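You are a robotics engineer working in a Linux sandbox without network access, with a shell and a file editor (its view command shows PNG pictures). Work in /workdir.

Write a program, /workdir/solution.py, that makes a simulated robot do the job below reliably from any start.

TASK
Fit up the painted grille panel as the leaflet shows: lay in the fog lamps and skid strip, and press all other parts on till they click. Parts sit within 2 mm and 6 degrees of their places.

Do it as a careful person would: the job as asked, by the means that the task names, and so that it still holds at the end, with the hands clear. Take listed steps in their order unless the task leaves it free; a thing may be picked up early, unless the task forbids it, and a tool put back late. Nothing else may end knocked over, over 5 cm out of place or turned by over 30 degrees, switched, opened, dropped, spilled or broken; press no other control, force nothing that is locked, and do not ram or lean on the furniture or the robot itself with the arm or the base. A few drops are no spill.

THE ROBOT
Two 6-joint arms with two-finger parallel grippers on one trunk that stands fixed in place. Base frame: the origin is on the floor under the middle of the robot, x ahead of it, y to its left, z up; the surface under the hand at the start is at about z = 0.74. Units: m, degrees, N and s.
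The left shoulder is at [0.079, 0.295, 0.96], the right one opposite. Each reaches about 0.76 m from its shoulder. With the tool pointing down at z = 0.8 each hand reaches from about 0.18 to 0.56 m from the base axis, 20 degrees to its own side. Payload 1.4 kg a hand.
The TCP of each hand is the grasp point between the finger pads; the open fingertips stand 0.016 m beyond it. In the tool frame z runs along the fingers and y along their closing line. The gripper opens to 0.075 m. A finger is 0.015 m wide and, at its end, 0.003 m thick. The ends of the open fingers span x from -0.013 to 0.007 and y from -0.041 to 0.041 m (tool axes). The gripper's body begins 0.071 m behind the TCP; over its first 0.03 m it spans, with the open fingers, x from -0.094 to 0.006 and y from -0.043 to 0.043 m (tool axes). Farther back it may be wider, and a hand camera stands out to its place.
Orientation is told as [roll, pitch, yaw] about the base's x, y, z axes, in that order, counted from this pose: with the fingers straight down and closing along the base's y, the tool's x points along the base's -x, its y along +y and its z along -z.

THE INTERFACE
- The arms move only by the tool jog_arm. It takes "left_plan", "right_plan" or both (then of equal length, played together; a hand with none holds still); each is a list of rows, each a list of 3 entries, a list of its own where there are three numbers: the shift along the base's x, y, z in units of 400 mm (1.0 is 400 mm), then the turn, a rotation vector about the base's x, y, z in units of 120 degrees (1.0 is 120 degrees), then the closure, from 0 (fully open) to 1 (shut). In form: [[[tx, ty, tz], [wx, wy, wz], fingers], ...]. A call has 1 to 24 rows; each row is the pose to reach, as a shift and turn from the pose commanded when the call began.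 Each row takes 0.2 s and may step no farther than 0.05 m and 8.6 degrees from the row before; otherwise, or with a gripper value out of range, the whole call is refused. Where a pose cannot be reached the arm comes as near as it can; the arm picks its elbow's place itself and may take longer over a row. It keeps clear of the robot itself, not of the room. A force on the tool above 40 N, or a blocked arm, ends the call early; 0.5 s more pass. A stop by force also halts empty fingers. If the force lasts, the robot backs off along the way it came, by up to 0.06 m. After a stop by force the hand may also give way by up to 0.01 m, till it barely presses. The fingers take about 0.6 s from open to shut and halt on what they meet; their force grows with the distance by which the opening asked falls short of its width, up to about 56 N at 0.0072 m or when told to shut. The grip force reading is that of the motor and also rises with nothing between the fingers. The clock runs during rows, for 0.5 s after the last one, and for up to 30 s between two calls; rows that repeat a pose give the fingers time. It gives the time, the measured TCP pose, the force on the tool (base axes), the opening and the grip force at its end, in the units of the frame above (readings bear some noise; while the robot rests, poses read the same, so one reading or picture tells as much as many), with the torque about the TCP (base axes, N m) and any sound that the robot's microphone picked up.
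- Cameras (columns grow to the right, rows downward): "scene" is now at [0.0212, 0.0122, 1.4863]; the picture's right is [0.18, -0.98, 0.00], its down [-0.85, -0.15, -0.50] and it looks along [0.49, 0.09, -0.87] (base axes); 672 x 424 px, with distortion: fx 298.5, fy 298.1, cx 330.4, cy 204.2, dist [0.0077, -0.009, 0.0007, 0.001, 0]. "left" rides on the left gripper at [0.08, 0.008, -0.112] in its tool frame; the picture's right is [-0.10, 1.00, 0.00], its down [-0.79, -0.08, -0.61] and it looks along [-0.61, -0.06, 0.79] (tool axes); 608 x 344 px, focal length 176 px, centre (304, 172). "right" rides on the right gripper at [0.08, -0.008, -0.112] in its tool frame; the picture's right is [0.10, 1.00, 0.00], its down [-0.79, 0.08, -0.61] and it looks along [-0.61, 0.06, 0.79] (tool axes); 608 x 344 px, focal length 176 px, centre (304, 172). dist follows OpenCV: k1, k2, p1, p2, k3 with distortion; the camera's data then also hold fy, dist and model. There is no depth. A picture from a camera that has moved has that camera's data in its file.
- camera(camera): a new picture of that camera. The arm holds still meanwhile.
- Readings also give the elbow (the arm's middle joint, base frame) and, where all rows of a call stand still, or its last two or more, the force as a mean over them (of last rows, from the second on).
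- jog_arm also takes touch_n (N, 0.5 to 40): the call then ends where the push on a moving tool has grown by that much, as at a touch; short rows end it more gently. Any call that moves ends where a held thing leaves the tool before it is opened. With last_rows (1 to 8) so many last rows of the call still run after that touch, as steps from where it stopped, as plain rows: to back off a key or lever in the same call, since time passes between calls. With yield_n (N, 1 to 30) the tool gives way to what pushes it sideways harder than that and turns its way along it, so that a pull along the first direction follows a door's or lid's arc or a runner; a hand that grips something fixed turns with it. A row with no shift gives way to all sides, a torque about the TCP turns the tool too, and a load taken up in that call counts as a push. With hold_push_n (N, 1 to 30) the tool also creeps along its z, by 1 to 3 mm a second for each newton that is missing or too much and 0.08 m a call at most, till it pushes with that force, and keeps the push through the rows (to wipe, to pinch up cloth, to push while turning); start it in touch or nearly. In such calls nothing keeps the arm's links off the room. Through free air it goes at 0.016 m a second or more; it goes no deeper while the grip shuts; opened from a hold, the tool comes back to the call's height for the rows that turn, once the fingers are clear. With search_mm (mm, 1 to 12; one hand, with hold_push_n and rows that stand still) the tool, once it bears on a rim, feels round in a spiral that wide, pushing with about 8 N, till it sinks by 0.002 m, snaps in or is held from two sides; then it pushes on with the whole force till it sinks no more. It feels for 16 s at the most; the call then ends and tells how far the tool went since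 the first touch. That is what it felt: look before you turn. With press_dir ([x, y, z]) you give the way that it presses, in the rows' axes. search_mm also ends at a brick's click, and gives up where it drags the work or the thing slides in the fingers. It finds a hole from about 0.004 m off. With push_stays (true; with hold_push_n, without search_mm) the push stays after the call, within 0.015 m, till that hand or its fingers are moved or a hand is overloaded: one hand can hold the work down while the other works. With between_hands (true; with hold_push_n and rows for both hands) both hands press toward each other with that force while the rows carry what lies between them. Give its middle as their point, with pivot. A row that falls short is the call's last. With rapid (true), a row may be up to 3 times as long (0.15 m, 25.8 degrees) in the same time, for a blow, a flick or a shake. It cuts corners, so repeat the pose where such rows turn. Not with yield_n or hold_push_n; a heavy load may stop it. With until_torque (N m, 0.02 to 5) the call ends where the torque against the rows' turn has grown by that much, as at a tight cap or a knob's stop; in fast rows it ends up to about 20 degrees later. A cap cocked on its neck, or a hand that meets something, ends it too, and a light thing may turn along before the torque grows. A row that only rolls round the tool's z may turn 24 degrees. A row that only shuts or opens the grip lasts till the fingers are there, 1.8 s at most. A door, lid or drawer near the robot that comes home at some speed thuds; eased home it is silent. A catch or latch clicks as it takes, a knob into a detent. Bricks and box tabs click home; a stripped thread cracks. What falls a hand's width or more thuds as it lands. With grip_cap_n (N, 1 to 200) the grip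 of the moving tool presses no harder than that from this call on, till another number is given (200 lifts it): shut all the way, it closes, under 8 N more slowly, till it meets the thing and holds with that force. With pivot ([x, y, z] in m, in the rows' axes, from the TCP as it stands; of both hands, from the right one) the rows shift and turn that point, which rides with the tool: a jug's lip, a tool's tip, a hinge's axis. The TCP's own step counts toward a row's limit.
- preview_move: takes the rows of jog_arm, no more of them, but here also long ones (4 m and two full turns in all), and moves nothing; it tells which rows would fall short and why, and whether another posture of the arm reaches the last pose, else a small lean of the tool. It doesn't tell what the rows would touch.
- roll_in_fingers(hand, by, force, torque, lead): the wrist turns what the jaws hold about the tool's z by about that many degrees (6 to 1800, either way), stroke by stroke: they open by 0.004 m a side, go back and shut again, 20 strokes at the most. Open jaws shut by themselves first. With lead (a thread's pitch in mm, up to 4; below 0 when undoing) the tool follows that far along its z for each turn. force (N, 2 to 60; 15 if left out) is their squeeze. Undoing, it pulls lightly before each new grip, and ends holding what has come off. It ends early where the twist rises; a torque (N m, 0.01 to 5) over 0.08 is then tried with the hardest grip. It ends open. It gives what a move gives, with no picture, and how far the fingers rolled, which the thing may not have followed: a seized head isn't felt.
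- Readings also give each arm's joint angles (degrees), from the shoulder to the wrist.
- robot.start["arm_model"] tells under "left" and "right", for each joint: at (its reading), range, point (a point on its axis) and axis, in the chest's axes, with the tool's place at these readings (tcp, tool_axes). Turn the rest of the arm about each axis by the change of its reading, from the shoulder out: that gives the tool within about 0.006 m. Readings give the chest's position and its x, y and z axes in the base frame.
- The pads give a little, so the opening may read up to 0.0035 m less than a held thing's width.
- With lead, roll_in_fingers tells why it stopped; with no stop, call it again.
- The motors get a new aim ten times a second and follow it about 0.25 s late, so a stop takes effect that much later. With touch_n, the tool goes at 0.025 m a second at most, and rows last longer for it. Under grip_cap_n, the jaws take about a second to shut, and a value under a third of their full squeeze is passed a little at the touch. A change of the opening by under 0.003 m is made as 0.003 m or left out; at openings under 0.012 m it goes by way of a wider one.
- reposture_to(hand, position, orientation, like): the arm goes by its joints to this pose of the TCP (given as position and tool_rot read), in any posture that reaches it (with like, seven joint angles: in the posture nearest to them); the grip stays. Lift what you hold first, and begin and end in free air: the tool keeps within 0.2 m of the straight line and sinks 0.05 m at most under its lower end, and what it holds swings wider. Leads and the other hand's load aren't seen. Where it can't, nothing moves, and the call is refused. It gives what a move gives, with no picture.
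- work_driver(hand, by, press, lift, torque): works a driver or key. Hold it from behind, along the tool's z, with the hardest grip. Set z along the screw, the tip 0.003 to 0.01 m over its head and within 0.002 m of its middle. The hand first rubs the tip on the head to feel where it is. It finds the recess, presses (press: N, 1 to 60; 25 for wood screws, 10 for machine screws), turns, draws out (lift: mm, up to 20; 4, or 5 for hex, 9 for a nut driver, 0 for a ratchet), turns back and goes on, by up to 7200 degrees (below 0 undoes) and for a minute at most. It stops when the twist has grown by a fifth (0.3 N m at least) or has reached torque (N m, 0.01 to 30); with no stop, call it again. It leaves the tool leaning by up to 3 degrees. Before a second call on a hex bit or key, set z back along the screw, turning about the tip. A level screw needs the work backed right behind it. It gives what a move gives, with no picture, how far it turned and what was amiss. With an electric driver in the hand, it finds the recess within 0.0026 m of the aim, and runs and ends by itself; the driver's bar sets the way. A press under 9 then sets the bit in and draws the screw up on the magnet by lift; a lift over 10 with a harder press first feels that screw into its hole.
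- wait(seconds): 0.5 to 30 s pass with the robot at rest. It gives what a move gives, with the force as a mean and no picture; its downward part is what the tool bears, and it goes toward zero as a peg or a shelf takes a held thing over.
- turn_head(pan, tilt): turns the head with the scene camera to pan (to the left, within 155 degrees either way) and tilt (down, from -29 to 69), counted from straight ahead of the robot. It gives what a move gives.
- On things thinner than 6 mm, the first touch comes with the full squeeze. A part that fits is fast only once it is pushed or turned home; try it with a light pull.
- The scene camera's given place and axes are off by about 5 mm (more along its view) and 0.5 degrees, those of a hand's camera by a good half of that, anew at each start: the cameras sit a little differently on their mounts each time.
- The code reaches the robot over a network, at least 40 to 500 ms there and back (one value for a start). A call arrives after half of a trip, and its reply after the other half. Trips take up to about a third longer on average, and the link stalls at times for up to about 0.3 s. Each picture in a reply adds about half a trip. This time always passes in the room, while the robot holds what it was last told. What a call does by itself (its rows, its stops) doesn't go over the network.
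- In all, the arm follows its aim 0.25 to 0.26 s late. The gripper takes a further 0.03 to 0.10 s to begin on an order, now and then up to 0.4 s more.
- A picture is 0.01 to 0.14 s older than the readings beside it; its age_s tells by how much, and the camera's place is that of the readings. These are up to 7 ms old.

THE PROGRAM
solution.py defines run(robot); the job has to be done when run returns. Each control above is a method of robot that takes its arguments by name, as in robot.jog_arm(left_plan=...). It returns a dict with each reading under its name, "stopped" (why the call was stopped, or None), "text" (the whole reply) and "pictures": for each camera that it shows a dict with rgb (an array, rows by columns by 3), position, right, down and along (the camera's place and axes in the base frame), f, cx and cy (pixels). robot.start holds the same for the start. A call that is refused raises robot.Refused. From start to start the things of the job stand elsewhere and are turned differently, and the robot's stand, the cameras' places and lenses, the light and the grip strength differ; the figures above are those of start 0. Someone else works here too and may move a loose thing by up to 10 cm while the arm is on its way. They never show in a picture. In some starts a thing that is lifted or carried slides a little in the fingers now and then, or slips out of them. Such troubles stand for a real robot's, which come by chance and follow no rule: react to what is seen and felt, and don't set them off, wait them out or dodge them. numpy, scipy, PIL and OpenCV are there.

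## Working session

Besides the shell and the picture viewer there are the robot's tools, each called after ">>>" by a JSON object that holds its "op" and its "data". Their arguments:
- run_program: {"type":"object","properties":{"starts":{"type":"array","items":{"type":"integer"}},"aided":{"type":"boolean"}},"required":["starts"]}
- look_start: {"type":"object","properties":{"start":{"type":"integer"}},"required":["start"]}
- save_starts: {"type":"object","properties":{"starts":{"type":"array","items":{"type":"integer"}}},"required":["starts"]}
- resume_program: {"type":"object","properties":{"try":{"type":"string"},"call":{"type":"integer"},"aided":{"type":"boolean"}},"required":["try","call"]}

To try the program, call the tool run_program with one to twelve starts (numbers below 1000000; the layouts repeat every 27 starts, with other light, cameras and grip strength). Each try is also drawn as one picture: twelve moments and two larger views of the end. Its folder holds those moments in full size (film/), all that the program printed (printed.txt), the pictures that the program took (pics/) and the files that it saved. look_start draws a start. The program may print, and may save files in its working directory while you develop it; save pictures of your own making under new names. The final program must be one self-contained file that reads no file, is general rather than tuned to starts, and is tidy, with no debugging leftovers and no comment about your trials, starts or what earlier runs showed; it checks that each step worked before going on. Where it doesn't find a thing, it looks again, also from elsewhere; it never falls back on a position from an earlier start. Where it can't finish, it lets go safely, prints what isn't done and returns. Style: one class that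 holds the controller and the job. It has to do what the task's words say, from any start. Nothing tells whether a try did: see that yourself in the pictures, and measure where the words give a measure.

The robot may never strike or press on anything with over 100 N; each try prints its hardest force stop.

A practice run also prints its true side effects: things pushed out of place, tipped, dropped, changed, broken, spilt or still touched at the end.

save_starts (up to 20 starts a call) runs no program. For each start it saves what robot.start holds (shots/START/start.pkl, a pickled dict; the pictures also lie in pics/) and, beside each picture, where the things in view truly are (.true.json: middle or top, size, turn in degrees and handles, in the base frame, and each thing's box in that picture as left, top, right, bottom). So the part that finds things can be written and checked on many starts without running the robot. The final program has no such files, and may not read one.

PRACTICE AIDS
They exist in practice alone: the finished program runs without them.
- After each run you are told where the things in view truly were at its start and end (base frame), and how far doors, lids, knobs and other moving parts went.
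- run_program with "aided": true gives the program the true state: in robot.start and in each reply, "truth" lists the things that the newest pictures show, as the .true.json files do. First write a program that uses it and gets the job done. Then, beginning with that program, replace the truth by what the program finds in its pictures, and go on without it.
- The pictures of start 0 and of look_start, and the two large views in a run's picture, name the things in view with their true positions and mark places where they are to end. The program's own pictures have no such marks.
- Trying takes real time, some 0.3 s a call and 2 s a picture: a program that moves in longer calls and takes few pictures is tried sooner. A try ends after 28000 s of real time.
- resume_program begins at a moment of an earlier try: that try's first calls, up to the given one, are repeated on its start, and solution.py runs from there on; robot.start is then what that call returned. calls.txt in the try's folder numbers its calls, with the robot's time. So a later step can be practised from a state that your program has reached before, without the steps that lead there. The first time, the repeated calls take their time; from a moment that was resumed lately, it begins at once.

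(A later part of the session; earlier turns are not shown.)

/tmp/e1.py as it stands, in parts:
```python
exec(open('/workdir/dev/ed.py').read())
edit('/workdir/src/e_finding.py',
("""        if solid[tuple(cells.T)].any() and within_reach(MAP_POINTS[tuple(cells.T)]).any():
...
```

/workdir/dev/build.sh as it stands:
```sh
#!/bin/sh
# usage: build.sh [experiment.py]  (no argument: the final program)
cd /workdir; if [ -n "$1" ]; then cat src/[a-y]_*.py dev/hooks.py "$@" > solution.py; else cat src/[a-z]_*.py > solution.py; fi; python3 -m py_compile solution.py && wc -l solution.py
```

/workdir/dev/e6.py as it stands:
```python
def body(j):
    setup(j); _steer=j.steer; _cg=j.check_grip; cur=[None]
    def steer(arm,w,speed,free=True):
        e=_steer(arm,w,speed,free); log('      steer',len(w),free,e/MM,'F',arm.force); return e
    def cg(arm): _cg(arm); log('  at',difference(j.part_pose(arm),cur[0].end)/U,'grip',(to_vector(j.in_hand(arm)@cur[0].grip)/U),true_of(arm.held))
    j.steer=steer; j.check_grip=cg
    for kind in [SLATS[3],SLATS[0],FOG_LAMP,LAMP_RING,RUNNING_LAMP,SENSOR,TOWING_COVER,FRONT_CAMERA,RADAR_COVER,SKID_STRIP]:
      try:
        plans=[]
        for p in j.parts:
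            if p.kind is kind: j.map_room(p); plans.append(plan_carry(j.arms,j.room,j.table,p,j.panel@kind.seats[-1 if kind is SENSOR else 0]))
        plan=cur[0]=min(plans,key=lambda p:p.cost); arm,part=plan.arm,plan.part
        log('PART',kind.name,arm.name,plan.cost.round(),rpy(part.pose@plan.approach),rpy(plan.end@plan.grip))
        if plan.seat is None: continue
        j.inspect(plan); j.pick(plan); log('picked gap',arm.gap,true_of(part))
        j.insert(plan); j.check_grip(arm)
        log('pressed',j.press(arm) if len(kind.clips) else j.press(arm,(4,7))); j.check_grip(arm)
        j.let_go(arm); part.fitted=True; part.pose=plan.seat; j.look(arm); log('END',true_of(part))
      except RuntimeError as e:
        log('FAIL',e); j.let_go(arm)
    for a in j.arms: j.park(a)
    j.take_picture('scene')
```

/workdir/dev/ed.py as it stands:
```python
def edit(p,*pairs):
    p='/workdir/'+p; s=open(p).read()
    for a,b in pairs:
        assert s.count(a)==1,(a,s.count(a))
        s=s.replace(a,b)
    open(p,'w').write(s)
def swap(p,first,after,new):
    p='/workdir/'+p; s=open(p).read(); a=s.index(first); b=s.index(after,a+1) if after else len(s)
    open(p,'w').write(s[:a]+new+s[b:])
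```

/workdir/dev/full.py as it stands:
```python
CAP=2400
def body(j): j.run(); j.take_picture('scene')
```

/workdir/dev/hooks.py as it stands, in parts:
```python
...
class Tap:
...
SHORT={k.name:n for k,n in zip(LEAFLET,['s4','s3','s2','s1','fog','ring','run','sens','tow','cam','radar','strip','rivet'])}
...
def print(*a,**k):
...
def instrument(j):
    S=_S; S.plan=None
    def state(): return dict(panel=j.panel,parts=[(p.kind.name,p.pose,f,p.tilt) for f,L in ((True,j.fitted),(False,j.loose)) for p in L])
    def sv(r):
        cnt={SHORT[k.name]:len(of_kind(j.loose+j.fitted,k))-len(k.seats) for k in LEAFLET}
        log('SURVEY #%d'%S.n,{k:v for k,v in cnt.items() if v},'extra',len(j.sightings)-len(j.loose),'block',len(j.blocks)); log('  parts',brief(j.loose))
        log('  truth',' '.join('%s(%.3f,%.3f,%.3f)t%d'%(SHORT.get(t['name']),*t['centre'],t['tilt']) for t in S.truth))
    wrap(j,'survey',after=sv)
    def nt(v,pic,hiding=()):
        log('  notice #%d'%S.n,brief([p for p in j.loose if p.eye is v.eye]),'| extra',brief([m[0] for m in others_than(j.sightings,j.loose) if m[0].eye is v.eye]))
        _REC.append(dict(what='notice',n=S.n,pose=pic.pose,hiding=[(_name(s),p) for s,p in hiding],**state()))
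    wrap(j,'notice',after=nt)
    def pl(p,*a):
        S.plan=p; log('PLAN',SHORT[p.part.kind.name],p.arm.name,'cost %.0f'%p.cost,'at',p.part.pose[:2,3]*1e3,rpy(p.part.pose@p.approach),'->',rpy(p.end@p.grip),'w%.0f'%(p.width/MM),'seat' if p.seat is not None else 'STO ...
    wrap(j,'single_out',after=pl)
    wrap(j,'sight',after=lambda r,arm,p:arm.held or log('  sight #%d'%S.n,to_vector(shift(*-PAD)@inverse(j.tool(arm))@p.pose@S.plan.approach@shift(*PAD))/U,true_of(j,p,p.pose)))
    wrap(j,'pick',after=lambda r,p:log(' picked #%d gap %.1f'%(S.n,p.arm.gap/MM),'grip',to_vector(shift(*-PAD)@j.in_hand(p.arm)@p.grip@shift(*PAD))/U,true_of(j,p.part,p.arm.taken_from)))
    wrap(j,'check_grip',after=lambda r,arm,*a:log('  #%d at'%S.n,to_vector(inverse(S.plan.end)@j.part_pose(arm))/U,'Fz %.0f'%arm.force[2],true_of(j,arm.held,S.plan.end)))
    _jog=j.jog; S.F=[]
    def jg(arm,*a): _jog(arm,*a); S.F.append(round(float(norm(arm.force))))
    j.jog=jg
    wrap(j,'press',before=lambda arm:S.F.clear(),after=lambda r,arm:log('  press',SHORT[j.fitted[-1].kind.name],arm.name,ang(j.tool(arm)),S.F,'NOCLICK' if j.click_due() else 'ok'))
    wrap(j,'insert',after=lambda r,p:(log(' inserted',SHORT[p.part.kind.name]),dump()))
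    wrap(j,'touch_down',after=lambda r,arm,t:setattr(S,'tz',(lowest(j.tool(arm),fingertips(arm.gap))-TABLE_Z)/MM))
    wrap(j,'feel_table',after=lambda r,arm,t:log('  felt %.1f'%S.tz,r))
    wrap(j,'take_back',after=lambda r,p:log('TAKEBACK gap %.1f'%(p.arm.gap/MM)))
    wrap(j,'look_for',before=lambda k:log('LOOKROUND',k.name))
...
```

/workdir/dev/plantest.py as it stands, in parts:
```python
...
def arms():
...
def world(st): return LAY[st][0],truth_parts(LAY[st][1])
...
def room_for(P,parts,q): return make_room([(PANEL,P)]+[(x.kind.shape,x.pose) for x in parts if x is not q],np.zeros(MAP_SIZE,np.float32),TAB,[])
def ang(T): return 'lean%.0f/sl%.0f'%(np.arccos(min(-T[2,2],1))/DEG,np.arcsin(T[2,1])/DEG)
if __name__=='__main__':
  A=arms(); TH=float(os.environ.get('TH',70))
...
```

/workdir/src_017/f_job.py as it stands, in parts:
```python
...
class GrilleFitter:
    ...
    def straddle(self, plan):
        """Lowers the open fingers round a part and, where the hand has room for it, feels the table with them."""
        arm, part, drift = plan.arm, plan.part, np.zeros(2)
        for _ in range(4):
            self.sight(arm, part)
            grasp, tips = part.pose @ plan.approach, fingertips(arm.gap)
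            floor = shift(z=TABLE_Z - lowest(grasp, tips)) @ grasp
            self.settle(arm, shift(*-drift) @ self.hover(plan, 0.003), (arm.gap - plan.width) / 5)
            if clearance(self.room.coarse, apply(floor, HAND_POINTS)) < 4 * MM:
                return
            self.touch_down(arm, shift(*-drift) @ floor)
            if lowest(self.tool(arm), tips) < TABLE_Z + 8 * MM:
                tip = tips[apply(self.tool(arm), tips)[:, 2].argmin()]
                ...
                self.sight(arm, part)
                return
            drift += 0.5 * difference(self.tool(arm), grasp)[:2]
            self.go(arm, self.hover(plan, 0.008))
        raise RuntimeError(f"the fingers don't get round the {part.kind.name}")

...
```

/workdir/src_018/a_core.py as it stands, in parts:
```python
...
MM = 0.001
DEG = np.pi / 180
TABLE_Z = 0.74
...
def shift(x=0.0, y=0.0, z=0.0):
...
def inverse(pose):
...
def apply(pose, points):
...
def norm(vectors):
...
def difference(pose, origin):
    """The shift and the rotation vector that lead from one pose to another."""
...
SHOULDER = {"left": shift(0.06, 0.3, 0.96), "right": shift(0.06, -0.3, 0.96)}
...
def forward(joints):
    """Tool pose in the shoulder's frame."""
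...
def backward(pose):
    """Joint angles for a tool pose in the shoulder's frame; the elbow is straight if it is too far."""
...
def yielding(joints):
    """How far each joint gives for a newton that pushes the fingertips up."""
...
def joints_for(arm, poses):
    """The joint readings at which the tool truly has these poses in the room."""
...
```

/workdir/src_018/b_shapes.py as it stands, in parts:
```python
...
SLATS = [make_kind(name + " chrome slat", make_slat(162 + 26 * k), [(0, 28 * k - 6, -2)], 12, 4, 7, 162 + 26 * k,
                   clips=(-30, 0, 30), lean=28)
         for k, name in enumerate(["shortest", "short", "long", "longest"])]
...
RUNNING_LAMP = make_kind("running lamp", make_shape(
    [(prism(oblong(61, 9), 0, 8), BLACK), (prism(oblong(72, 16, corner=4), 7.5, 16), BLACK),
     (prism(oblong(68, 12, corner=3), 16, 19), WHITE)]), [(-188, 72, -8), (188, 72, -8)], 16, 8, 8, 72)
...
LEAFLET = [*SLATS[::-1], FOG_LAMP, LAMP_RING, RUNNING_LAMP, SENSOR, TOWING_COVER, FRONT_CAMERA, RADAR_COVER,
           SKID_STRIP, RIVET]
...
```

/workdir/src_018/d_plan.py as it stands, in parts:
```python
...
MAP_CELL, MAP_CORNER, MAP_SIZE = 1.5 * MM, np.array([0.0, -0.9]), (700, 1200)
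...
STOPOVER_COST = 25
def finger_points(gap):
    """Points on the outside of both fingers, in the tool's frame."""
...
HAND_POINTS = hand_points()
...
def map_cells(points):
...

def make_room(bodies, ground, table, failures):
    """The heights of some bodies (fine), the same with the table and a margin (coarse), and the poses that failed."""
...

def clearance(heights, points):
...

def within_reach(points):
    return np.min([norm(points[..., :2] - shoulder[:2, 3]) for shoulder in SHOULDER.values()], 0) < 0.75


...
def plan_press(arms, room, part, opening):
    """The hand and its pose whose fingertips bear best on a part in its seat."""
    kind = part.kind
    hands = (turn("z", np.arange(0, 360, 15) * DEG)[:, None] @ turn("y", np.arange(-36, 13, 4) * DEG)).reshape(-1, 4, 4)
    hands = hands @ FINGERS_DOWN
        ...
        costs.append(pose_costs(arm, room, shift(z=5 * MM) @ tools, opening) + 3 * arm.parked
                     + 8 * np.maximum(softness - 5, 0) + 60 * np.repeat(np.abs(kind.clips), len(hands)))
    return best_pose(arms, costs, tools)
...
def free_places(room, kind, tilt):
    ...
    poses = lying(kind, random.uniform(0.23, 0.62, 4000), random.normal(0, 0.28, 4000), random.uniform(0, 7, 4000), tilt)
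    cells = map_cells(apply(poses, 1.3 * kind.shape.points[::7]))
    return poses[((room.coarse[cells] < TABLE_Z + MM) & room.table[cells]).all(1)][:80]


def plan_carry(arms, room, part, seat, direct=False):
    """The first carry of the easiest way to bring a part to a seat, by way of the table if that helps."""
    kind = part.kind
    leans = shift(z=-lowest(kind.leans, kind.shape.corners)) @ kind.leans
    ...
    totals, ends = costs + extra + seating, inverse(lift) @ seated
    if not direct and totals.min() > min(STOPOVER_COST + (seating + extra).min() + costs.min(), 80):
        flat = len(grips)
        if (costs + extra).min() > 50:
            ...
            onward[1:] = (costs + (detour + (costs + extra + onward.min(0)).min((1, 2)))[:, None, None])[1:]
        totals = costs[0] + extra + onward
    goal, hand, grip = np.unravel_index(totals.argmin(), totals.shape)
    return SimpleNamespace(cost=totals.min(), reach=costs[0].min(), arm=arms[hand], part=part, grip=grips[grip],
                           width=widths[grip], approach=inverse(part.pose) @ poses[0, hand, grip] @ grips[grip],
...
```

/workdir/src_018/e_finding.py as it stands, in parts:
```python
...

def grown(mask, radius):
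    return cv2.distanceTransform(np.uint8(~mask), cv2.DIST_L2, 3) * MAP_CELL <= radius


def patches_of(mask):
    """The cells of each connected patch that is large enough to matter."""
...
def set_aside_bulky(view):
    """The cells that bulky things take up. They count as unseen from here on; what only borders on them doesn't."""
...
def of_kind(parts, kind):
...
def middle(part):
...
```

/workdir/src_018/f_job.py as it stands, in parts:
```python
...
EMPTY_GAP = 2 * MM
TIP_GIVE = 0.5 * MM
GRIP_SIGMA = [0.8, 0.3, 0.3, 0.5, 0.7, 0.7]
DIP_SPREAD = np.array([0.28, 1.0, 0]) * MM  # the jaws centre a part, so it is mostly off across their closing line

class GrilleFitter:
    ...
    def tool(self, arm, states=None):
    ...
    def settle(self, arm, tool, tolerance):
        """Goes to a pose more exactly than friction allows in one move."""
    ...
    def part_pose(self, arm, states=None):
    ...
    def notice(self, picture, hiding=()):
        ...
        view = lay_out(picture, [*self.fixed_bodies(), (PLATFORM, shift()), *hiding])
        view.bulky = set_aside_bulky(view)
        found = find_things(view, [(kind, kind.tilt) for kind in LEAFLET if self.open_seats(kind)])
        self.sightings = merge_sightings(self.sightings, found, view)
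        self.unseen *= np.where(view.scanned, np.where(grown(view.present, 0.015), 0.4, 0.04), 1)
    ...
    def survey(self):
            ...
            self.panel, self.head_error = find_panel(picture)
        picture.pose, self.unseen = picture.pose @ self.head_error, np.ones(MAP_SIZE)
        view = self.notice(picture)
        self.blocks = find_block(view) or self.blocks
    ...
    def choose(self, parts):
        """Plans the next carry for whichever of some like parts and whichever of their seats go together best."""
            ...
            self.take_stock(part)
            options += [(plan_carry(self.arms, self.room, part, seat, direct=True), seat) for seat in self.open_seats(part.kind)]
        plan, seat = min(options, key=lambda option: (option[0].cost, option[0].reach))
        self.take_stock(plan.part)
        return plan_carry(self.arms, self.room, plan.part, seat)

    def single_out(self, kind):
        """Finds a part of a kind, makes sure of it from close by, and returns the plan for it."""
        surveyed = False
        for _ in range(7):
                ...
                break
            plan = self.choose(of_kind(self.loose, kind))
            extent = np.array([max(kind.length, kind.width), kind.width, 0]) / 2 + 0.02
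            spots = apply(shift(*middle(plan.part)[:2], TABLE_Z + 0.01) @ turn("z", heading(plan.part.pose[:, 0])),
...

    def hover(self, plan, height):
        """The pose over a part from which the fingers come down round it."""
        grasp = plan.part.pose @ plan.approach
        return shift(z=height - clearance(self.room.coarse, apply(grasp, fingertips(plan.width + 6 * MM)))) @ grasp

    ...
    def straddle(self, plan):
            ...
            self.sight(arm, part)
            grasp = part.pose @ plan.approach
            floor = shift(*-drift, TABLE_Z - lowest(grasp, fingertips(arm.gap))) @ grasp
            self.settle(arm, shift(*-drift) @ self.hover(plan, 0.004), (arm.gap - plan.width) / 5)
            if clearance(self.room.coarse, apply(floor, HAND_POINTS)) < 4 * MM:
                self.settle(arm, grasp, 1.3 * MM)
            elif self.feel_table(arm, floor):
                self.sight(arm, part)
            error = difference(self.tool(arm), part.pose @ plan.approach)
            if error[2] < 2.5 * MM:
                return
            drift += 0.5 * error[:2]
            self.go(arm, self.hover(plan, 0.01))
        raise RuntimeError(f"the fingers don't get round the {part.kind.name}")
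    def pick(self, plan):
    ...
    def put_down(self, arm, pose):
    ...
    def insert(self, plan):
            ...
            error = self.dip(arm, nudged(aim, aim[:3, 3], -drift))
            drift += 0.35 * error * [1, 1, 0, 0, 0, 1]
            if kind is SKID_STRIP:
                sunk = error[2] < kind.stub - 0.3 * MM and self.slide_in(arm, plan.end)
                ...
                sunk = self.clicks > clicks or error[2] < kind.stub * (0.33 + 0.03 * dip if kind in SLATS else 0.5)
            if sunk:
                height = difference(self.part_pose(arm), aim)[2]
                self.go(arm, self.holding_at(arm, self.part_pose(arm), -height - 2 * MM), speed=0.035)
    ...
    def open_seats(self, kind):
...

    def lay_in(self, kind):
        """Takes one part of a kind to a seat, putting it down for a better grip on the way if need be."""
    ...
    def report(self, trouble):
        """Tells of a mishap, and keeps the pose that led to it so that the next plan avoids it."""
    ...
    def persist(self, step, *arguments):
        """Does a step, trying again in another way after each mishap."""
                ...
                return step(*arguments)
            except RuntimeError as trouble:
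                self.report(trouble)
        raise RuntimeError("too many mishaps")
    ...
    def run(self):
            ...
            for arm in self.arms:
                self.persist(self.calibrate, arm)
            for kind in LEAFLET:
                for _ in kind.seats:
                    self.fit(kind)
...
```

View /workdir/v/a.png

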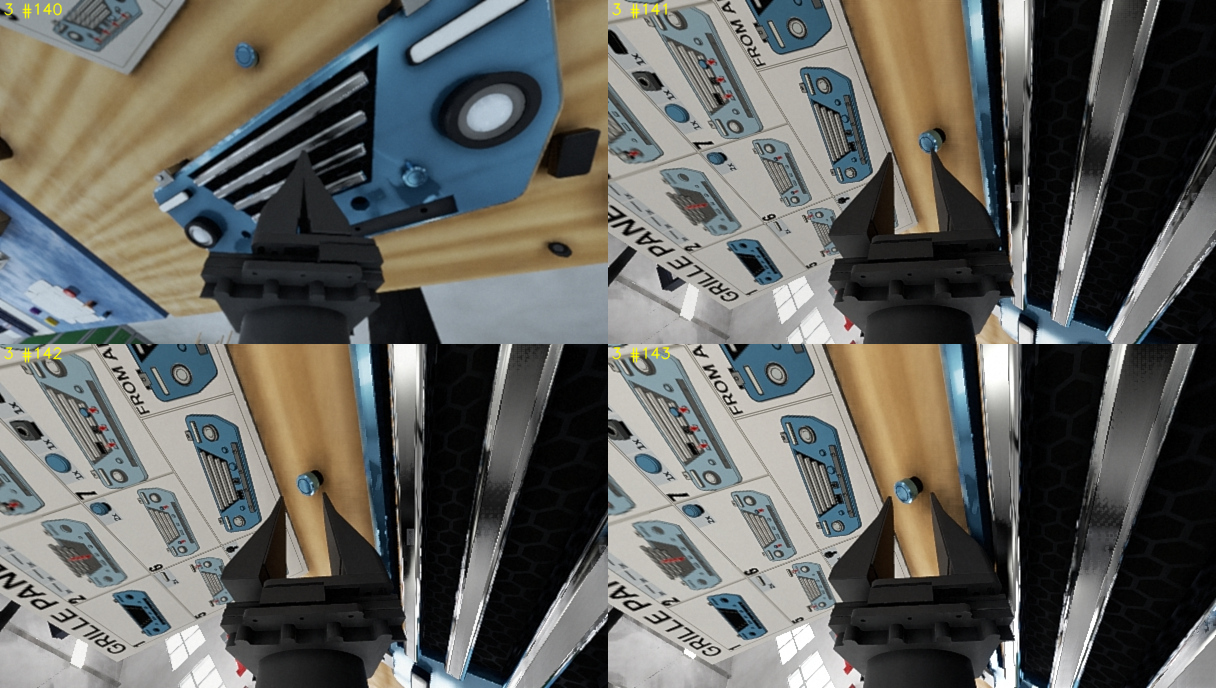

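```bash
cd /workdir && sed -i "s#'/workdir/src#'src#" /tmp/e1.py && python3 /tmp/e1.py && cat > dev/early.py <<'E'
exec(open('/workdir/dev/plantest.py').read().split("if __name__")[0])
A=arms()
for st in map(int,sys.argv[1:]):
    P,parts=world(st); _,first=world(st)
    for kind in LEAFLET:
        for k,q in enumerate(sorted([x for x in parts if x.kind is kind],key=lambda x:-x.pose[1,3])):
            seat=P@kind.seats[k]; d=min(norm((q.pose-s)[:2,3]) for s in SHOULDER.values())
            if d>.63:
                out=[]
                for L in (first,parts):
                    x=L[[id(a) for a in parts].index(id(q))]; room=room_for(P,L,x); pl=plan_carry(A,room,x,seat); T=x.pose@pl.approach
                    out.append('cost %.0f %s w%.0f %s el%.0f fc %s hc %.0f %s'%(pl.cost,pl.arm.name[0],pl.width*1e3,ang(T),joints_for(pl.arm,T)[2]/DEG,[int(clearance(room.fine,apply(T,finger_points(pl.width+s*MM)))>0) for s in(2,7,13)],clearance(room.coarse,apply(T,HAND_POINTS))*1e3,'seat' if pl.seat is not None else ''))
                print(st,SHORT[kind.name],q.pose[:2,3],'d%.3f'%d,'v%.0f'%(apply(inverse(P),q.pose[:3,3])[1]*1e3-105),' || '.join(out),flush=True)
            q.pose=seat
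E
OMP_NUM_THREADS=1 timeout 550 python3 dev/early.py $(seq 0 13) > /tmp/o1 & OMP_NUM_THREADS=1 timeout 550 python3 dev/early.py $(seq 14 26) > /tmp/o2; wait; cat /tmp/o1 /tmp/o2
```

```text
3 fog [0.73 0.3 ] d0.673 v119 cost 45 l w48 lean48/sl0 el46 fc [1, 1, 1] hc 33 seat || cost 45 l w48 lean48/sl0 el46 fc [1, 1, 1] hc 33 seat
3 fog [0.71 0.08] d0.689 v78 cost 397 l w53 lean47/sl24 el35 fc [1, 1, 1] hc 4  || cost 396 l w53 lean47/sl24 el35 fc [1, 1, 0] hc 4 
3 sens [0.7 0. ] d0.704 v55 cost 369 l w25 lean49/sl-35 el31 fc [1, 1, 1] hc 7  || cost 622 l w28 lean46/sl43 el34 fc [1, 1, 1] hc 5 
3 sens [ 0.69 -0.21] d0.634 v25 cost 19 r w22 lean40/sl0 el53 fc [1, 1, 1] hc 20 seat || cost 19 r w22 lean40/sl0 el53 fc [1, 1, 1] hc 20 seat
4 ring [0.69 0.38] d0.637 v65 cost 20 l w57 lean40/sl0 el51 fc [1, 1, 1] hc 44 seat || cost 20 l w57 lean40/sl0 el51 fc [1, 1, 1] hc 44 seat
5 fog [0.69 0.44] d0.650 v58 cost 26 l w48 lean40/sl0 el40 fc [1, 1, 1] hc 57 seat || cost 26 l w48 lean40/sl0 el40 fc [1, 1, 1] hc 57 seat
5 tow [ 0.74 -0.28] d0.677 v90 cost 82 r w31 lean48/sl0 el38 fc [1, 1, 1] hc 23  || cost 83 r w31 lean48/sl0 el38 fc [1, 1, 1] hc 23 
6 sens [ 0.73 -0.28] d0.670 v148 cost 47 r w22 lean44/sl0 el36 fc [1, 1, 1] hc 10 seat || cost 81 r w22 lean48/sl0 el43 fc [1, 1, 1] hc 27 
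9 ring [0.77 0.37] d0.709 v82 cost 225 l w8 lean36/sl31 el39 fc [1, 1, 1] hc 14  || cost 189 l w7 lean54/sl6 el35 fc [1, 1, 1] hc 5 
9 radar [ 0.76 -0.22] d0.704 v81 cost 192 r w33 lean55/sl1 el36 fc [1, 1, 1] hc 5  || cost 189 r w33 lean55/sl1 el36 fc [1, 1, 1] hc 5 
10 ring [0.73 0.31] d0.669 v123 cost 41 l w57 lean44/sl0 el36 fc [1, 1, 1] hc 34 seat || cost 41 l w57 lean44/sl0 el36 fc [1, 1, 1] hc 34 seat
11 cam [ 0.69 -0.01] d0.690 v64 cost 241 r w26 lean56/sl-4 el36 fc [1, 1, 1] hc 9  || cost 209 r w27 lean54/sl1 el31 fc [1, 1, 1] hc 15 
13 fog [0.67 0.46] d0.632 v64 cost 19 l w48 lean36/sl0 el41 fc [1, 1, 1] hc 67 seat || cost 19 l w48 lean36/sl0 el41 fc [1, 1, 1] hc 67 seat
14 cam [ 0.72 -0.2 ] d0.664 v98 cost 95 r w26 lean42/sl0 el44 fc [1, 1, 1] hc 36  || cost 95 r w26 lean42/sl0 el44 fc [1, 1, 1] hc 36 
16 fog [0.71 0.33] d0.655 v139 cost 32 l w48 lean44/sl0 el49 fc [1, 1, 1] hc 29 seat || cost 32 l w48 lean44/sl0 el49 fc [1, 1, 1] hc 29 seat
19 sens [ 0.68 -0.43] d0.633 v115 cost 19 r w22 lean36/sl0 el41 fc [1, 1, 1] hc 63 seat || cost 19 r w22 lean36/sl0 el41 fc [1, 1, 1] hc 63 seat
20 fog [0.7  0.29] d0.637 v50 cost 27 l w48 lean40/sl0 el51 fc [1, 1, 1] hc 39 seat || cost 27 l w48 lean40/sl0 el51 fc [1, 1, 1] hc 39 seat
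21 sens [ 0.69 -0.17] d0.642 v93 cost 22 r w22 lean40/sl0 el46 fc [1, 1, 1] hc 20 seat || cost 22 r w22 lean40/sl0 el46 fc [1, 1, 1] hc 53 seat
21 cam [ 0.64 -0.02] d0.642 v59 cost 116 r w27 lean40/sl0 el46 fc [1, 1, 1] hc 10  || cost 159 r w28 lean37/sl1 el35 fc [1, 1, 1] hc 5 
22 fog [0.73 0.23] d0.679 v64 cost 91 l w48 lean48/sl0 el39 fc [1, 1, 1] hc 33  || cost 86 l w48 lean48/sl0 el41 fc [1, 1, 1] hc 33 
22 ring [0.7  0.36] d0.647 v37 cost 24 l w57 lean40/sl0 el44 fc [1, 1, 1] hc 44 seat || cost 24 l w57 lean40/sl0 el44 fc [1, 1, 1] hc 44 seat
22 ring [0.76 0.12] d0.723 v85 cost 281 l w9 lean41/sl41 el34 fc [1, 1, 1] hc 13  || cost 269 l w8 lean54/sl22 el32 fc [1, 1, 0] hc 7 
22 strip [ 0.67 -0.55] d0.663 v-21 cost 38 r w24 lean44/sl0 el39 fc [1, 1, 1] hc 34 seat || cost 41 r w24 lean44/sl0 el39 fc [1, 1, 1] hc 34 seat
23 cam [ 0.7  -0.16] d0.654 v119 cost 175 r w34 lean45/sl-3 el38 fc [1, 1, 1] hc 13  || cost 175 r w34 lean45/sl-3 el38 fc [1, 1, 1] hc 13 
24 ring [0.69 0.35] d0.631 v107 cost 17 l w57 lean36/sl0 el43 fc [1, 1, 1] hc 20 seat || cost 17 l w57 lean36/sl0 el43 fc [1, 1, 1] hc 20 seat
24 sens [ 0.74 -0.23] d0.688 v98 cost 90 r w22 lean52/sl0 el46 fc [1, 1, 1] hc 16  || cost 90 r w22 lean52/sl0 el46 fc [1, 1, 1] hc 16 
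25 fog [0.64 0.05] d0.632 v51 cost 80 l w48 lean36/sl0 el42 fc [1, 1, 1] hc 33  || cost 52 l w48 lean36/sl0 el42 fc [1, 1, 1] hc 33 
26 fog [0.69 0.3 ] d0.632 v62 cost 18 l w48 lean36/sl0 el42 fc [1, 1, 1] hc 67 seat || cost 18 l w48 lean36/sl0 el42 fc [1, 1, 1] hc 67 seat
```

```bash
cd /workdir && cat > /tmp/e2.py <<'E'
exec(open('/workdir/dev/ed.py').read())
edit('src/d_plan.py',
("""def within_reach(points):
    return np.min([norm(points[..., :2] - shoulder[:2, 3]) for shoulder in SHOULDER.values()], 0) < 0.75
""","""def within_reach(points, reach=0.75):
    return np.min([norm(points[..., :2] - shoulder[:2, 3]) for shoulder in SHOULDER.values()], 0) < reach
"""),
("np.arange(-36, 13, 4) * DEG)).reshape","np.arange(-48, 13, 3) * DEG)).reshape"),
("+ 8 * np.maximum(softness - 5, 0) + 60 * np.repeat(np.abs(kind.clips), len(hands)))",
 "+ 8 * np.maximum(softness - 5, 0) + np.repeat(np.abs(kind.clips) / 0.018, len(hands)) ** 3)"),
("""    cells = map_cells(apply(poses, 1.3 * kind.shape.points[::7]))
    return poses[((room.coarse[cells] < TABLE_Z + MM) & room.table[cells]).all(1)][:80]
""","""    free = room.table & ~grown(room.fine > 0, 0.025)
    return poses[free[map_cells(apply(poses, kind.shape.points[::5]))].all(1)][:80]
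"""),
("""def plan_carry(arms, room, part, seat, direct=False):
    \"\"\"The first carry of the easiest way to bring a part to a seat, by way of the table if that helps.\"\"\"
""","""def plan_carry(arms, room, part, seat, stopover=None):
    \"\"\"The first carry of the easiest way to bring a part to a seat.

    stopover: whether the part is put down on the way; if this is left out, it is where that helps.
    \"\"\"
"""),
("""    if not direct and totals.min() > min(STOPOVER_COST + (seating + extra).min() + costs.min(), 80):
""","""    if stopover or stopover is None and totals.min() > min(STOPOVER_COST + (seating + extra).min() + costs.min(), 80):
"""),
("""        totals = costs[0] + extra + onward
""","""        totals = costs[0] + extra + onward
        totals[0] += 500 if stopover else 0
"""),
("def make_room(bodies","""def grown(mask, radius):
    return cv2.distanceTransform(np.uint8(~mask), cv2.DIST_L2, 3) * MAP_CELL <= radius


def make_room(bodies"""))
edit('src/e_finding.py',("""def grown(mask, radius):
    return cv2.distanceTransform(np.uint8(~mask), cv2.DIST_L2, 3) * MAP_CELL <= radius


""",""))
edit('src/f_job.py',
("GRIP_SIGMA = [0.8, 0.3, 0.3, 0.5, 0.7, 0.7]","GRIP_SIGMA = [0.6, 0.3, 0.55, 0.5, 0.7, 0.7]"),
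("TIP_GIVE = 0.5 * MM\n","TIP_GIVE = 0.5 * MM\nEASY_REACH = 0.685\n"),
("""        view.bulky = set_aside_bulky(view)
""","""        view.bulky = set_aside_bulky(view)
        view.present &= ~grown(self.ground > 0, 6 * MM)
"""),
("""        picture.pose, self.unseen = picture.pose @ self.head_error, np.ones(MAP_SIZE)
""","""        picture.pose, self.unseen[:], self.ground[:] = picture.pose @ self.head_error, 1, 0
"""),
("part, seat, direct=True), seat)","part, seat, stopover=False), seat)"),
("""        return plan_carry(self.arms, self.room, plan.part, seat)

    def single_out(self, kind):
        \"\"\"Finds a part of a kind, makes sure of it from close by, and returns the plan for it.\"\"\"
""","""        # Half-hidden slats may be mistaken for one another, so one of them is first laid out in the open.
        unsure = [kind for kind in SLATS if self.open_seats(kind) and not any(part.whole for part in of_kind(self.loose, kind))]
        return plan_carry(self.arms, self.room, plan.part, seat, plan.part.kind in unsure[1:] or None)

    def far_parts(self):
        return [part for part in self.loose if not within_reach(middle(part), EASY_REACH)]

    def single_out(self, kind, far=False):
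        \"\"\"Finds a part of a kind, makes sure of it from close by, and returns the plan for it.\"\"\"
"""),
("            plan = self.choose(of_kind(self.loose, kind))\n","            plan = self.choose(far and of_kind(self.far_parts(), kind) or of_kind(self.loose, kind))\n"),
("""    def hover(self, plan, height):
        \"\"\"The pose over a part from which the fingers come down round it.\"\"\"
        grasp = plan.part.pose @ plan.approach
""","""    def astride(self, plan):
        \"\"\"The pose in which the open fingers stand round a part. If they slant, the lower one gets more room.\"\"\"
        grasp = plan.part.pose @ plan.approach
        return grasp @ shift(y=-0.01 * grasp[2, 1])

    def hover(self, plan, height):
        \"\"\"The pose over a part from which the fingers come down round it.\"\"\"
        grasp = self.astride(plan)
"""),
("""            grasp = part.pose @ plan.approach
            floor =""","""            grasp = self.astride(plan)
            floor ="""),
("                self.settle(arm, grasp, 1.3 * MM)\n            elif","                self.settle(arm, shift(z=max(floor[2, 3] - grasp[2, 3], 0)) @ grasp, 1.3 * MM)\n            elif"),
("            drift += 0.5 * error[:2]\n","            drift += 0.5 * difference(self.tool(arm), grasp)[:2]\n"),
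("""            error = difference(self.tool(arm), part.pose @ plan.approach)
            if error[2] < 2.5 * MM:""","""            if difference(self.tool(arm), part.pose @ plan.approach)[2] < 2.5 * MM:"""),
("            drift += 0.35 * error * [1, 1, 0, 0, 0, 1]\n","            drift += 0.35 * error * [1, 1, 0, 0, 0, 1] / max(norm(error[:2]) / (4 * MM), 1)\n"),
("            if sunk:\n","            if sunk and norm(difference(self.part_pose(arm), plan.end)[:2]) < 6.5 * MM:\n"),
("            except RuntimeError as trouble:\n                self.report(trouble)","            except (RuntimeError, ValueError) as trouble:\n                self.report(trouble)"),
("""    def lay_in(self, kind):""","""    def fetch_far_parts(self):
        \"\"\"Brings the farthest parts nearer while the bare panel still leaves the hands room to reach across it.\"\"\"
        for kind in [part.kind for part in self.far_parts()]:
            plan = self.single_out(kind, far=True)
            if plan.seat is None:
                self.pick(plan)
                self.put_down(plan.arm, plan.end)

    def lay_in(self, kind):"""),
("""                self.persist(self.calibrate, arm)
""","""                self.persist(self.calibrate, arm)
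            self.persist(self.fetch_far_parts)
"""))
edit('dev/hooks.py',("    _jog=j.jog; S.F=[]\n","""    _steer=j.steer
    def stw(arm,w,sp):
        q0=arm.joints.copy(); c0=backward(inverse(SHOULDER[arm.name])@arm.command); r=_steer(arm,w,sp)
        _REC.append(dict(what='steer',arm=arm.name,call=S.calls,n=S.n,q0=q0,c0=c0,w=np.float32(w),c=backward(inverse(SHOULDER[arm.name])@arm.command),q=arm.joints.copy(),F=arm.force,held=bool(arm.held),by=[f.name for f in _tb.extract_stack()[-5:-1]])); return r
    j.steer=stw
    _jog=j.jog; S.F=[]
"""))
E
python3 /tmp/e2.py && cat > dev/presstest.py <<'E'
exec(open('/workdir/dev/plantest.py').read().split("if __name__")[0])
A=arms()
for st in range(27):
    P,parts=world(st)
    if P[0,3]<.53: continue
    for dx in(0,.012):
        Q=shift(dx)@P; out=[]
        for kind in (SLATS[3],RUNNING_LAMP):
          for s in kind.seats:
            q=SimpleNamespace(kind=kind,pose=Q@s)
            try:
                a,T=plan_press(A,room_for(Q,[q],None),q,0.); j=joints_for(a,T); most=.21/norm((forward(j-yielding(j))-forward(j))[:3,3])
                out.append('%s u%.0f %s el%.0f F%.0f'%(SHORT[kind.name],apply(inverse(q.pose)@T,[0,0,.017])[0]*1e3,ang(T),j[2]/DEG,most))
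            except RuntimeError: out.append('none')
        print(st,Q[:2,3],' | '.join(out))
E
OMP_NUM_THREADS=1 timeout 500 python3 dev/presstest.py
```

```text
3 [0.54 0.01] s4 u-12 lean36/sl-0 el52 F24 | run u1 lean21/sl-0 el58 F36 | run u-2 lean30/sl-0 el53 F28
3 [0.55 0.01] s4 u-13 lean36/sl-0 el47 F23 | run u1 lean21/sl-0 el51 F35 | run u-1 lean30/sl-0 el49 F27
5 [ 0.54 -0.02] s4 u13 lean36/sl0 el52 F24 | run u1 lean24/sl0 el50 F32 | run u-1 lean24/sl0 el52 F32
5 [ 0.55 -0.02] s4 u13 lean36/sl0 el44 F23 | run u1 lean27/sl0 el51 F29 | run u-1 lean27/sl0 el54 F30
9 [0.58 0.01] s4 u-28 lean42/sl-0 el46 F21 | run u0 lean33/sl-0 el54 F26 | run u-0 lean33/sl-0 el52 F26
9 [0.59 0.01] s4 u-28 lean45/sl-0 el47 F20 | run u-0 lean36/sl-0 el55 F24 | run u-0 lean36/sl-0 el53 F24
22 [ 0.58 -0.08] s4 u14 lean39/sl0 el52 F22 | run u2 lean36/sl-0 el52 F24 | run u0 lean30/sl-0 el48 F27
22 [ 0.59 -0.08] s4 u14 lean39/sl0 el44 F22 | run u1 lean36/sl-0 el45 F23 | run u0 lean33/sl-0 el49 F25
```

```bash
cd /workdir && dev/build.sh dev/full.py
```

```text
1650 solution.py
```

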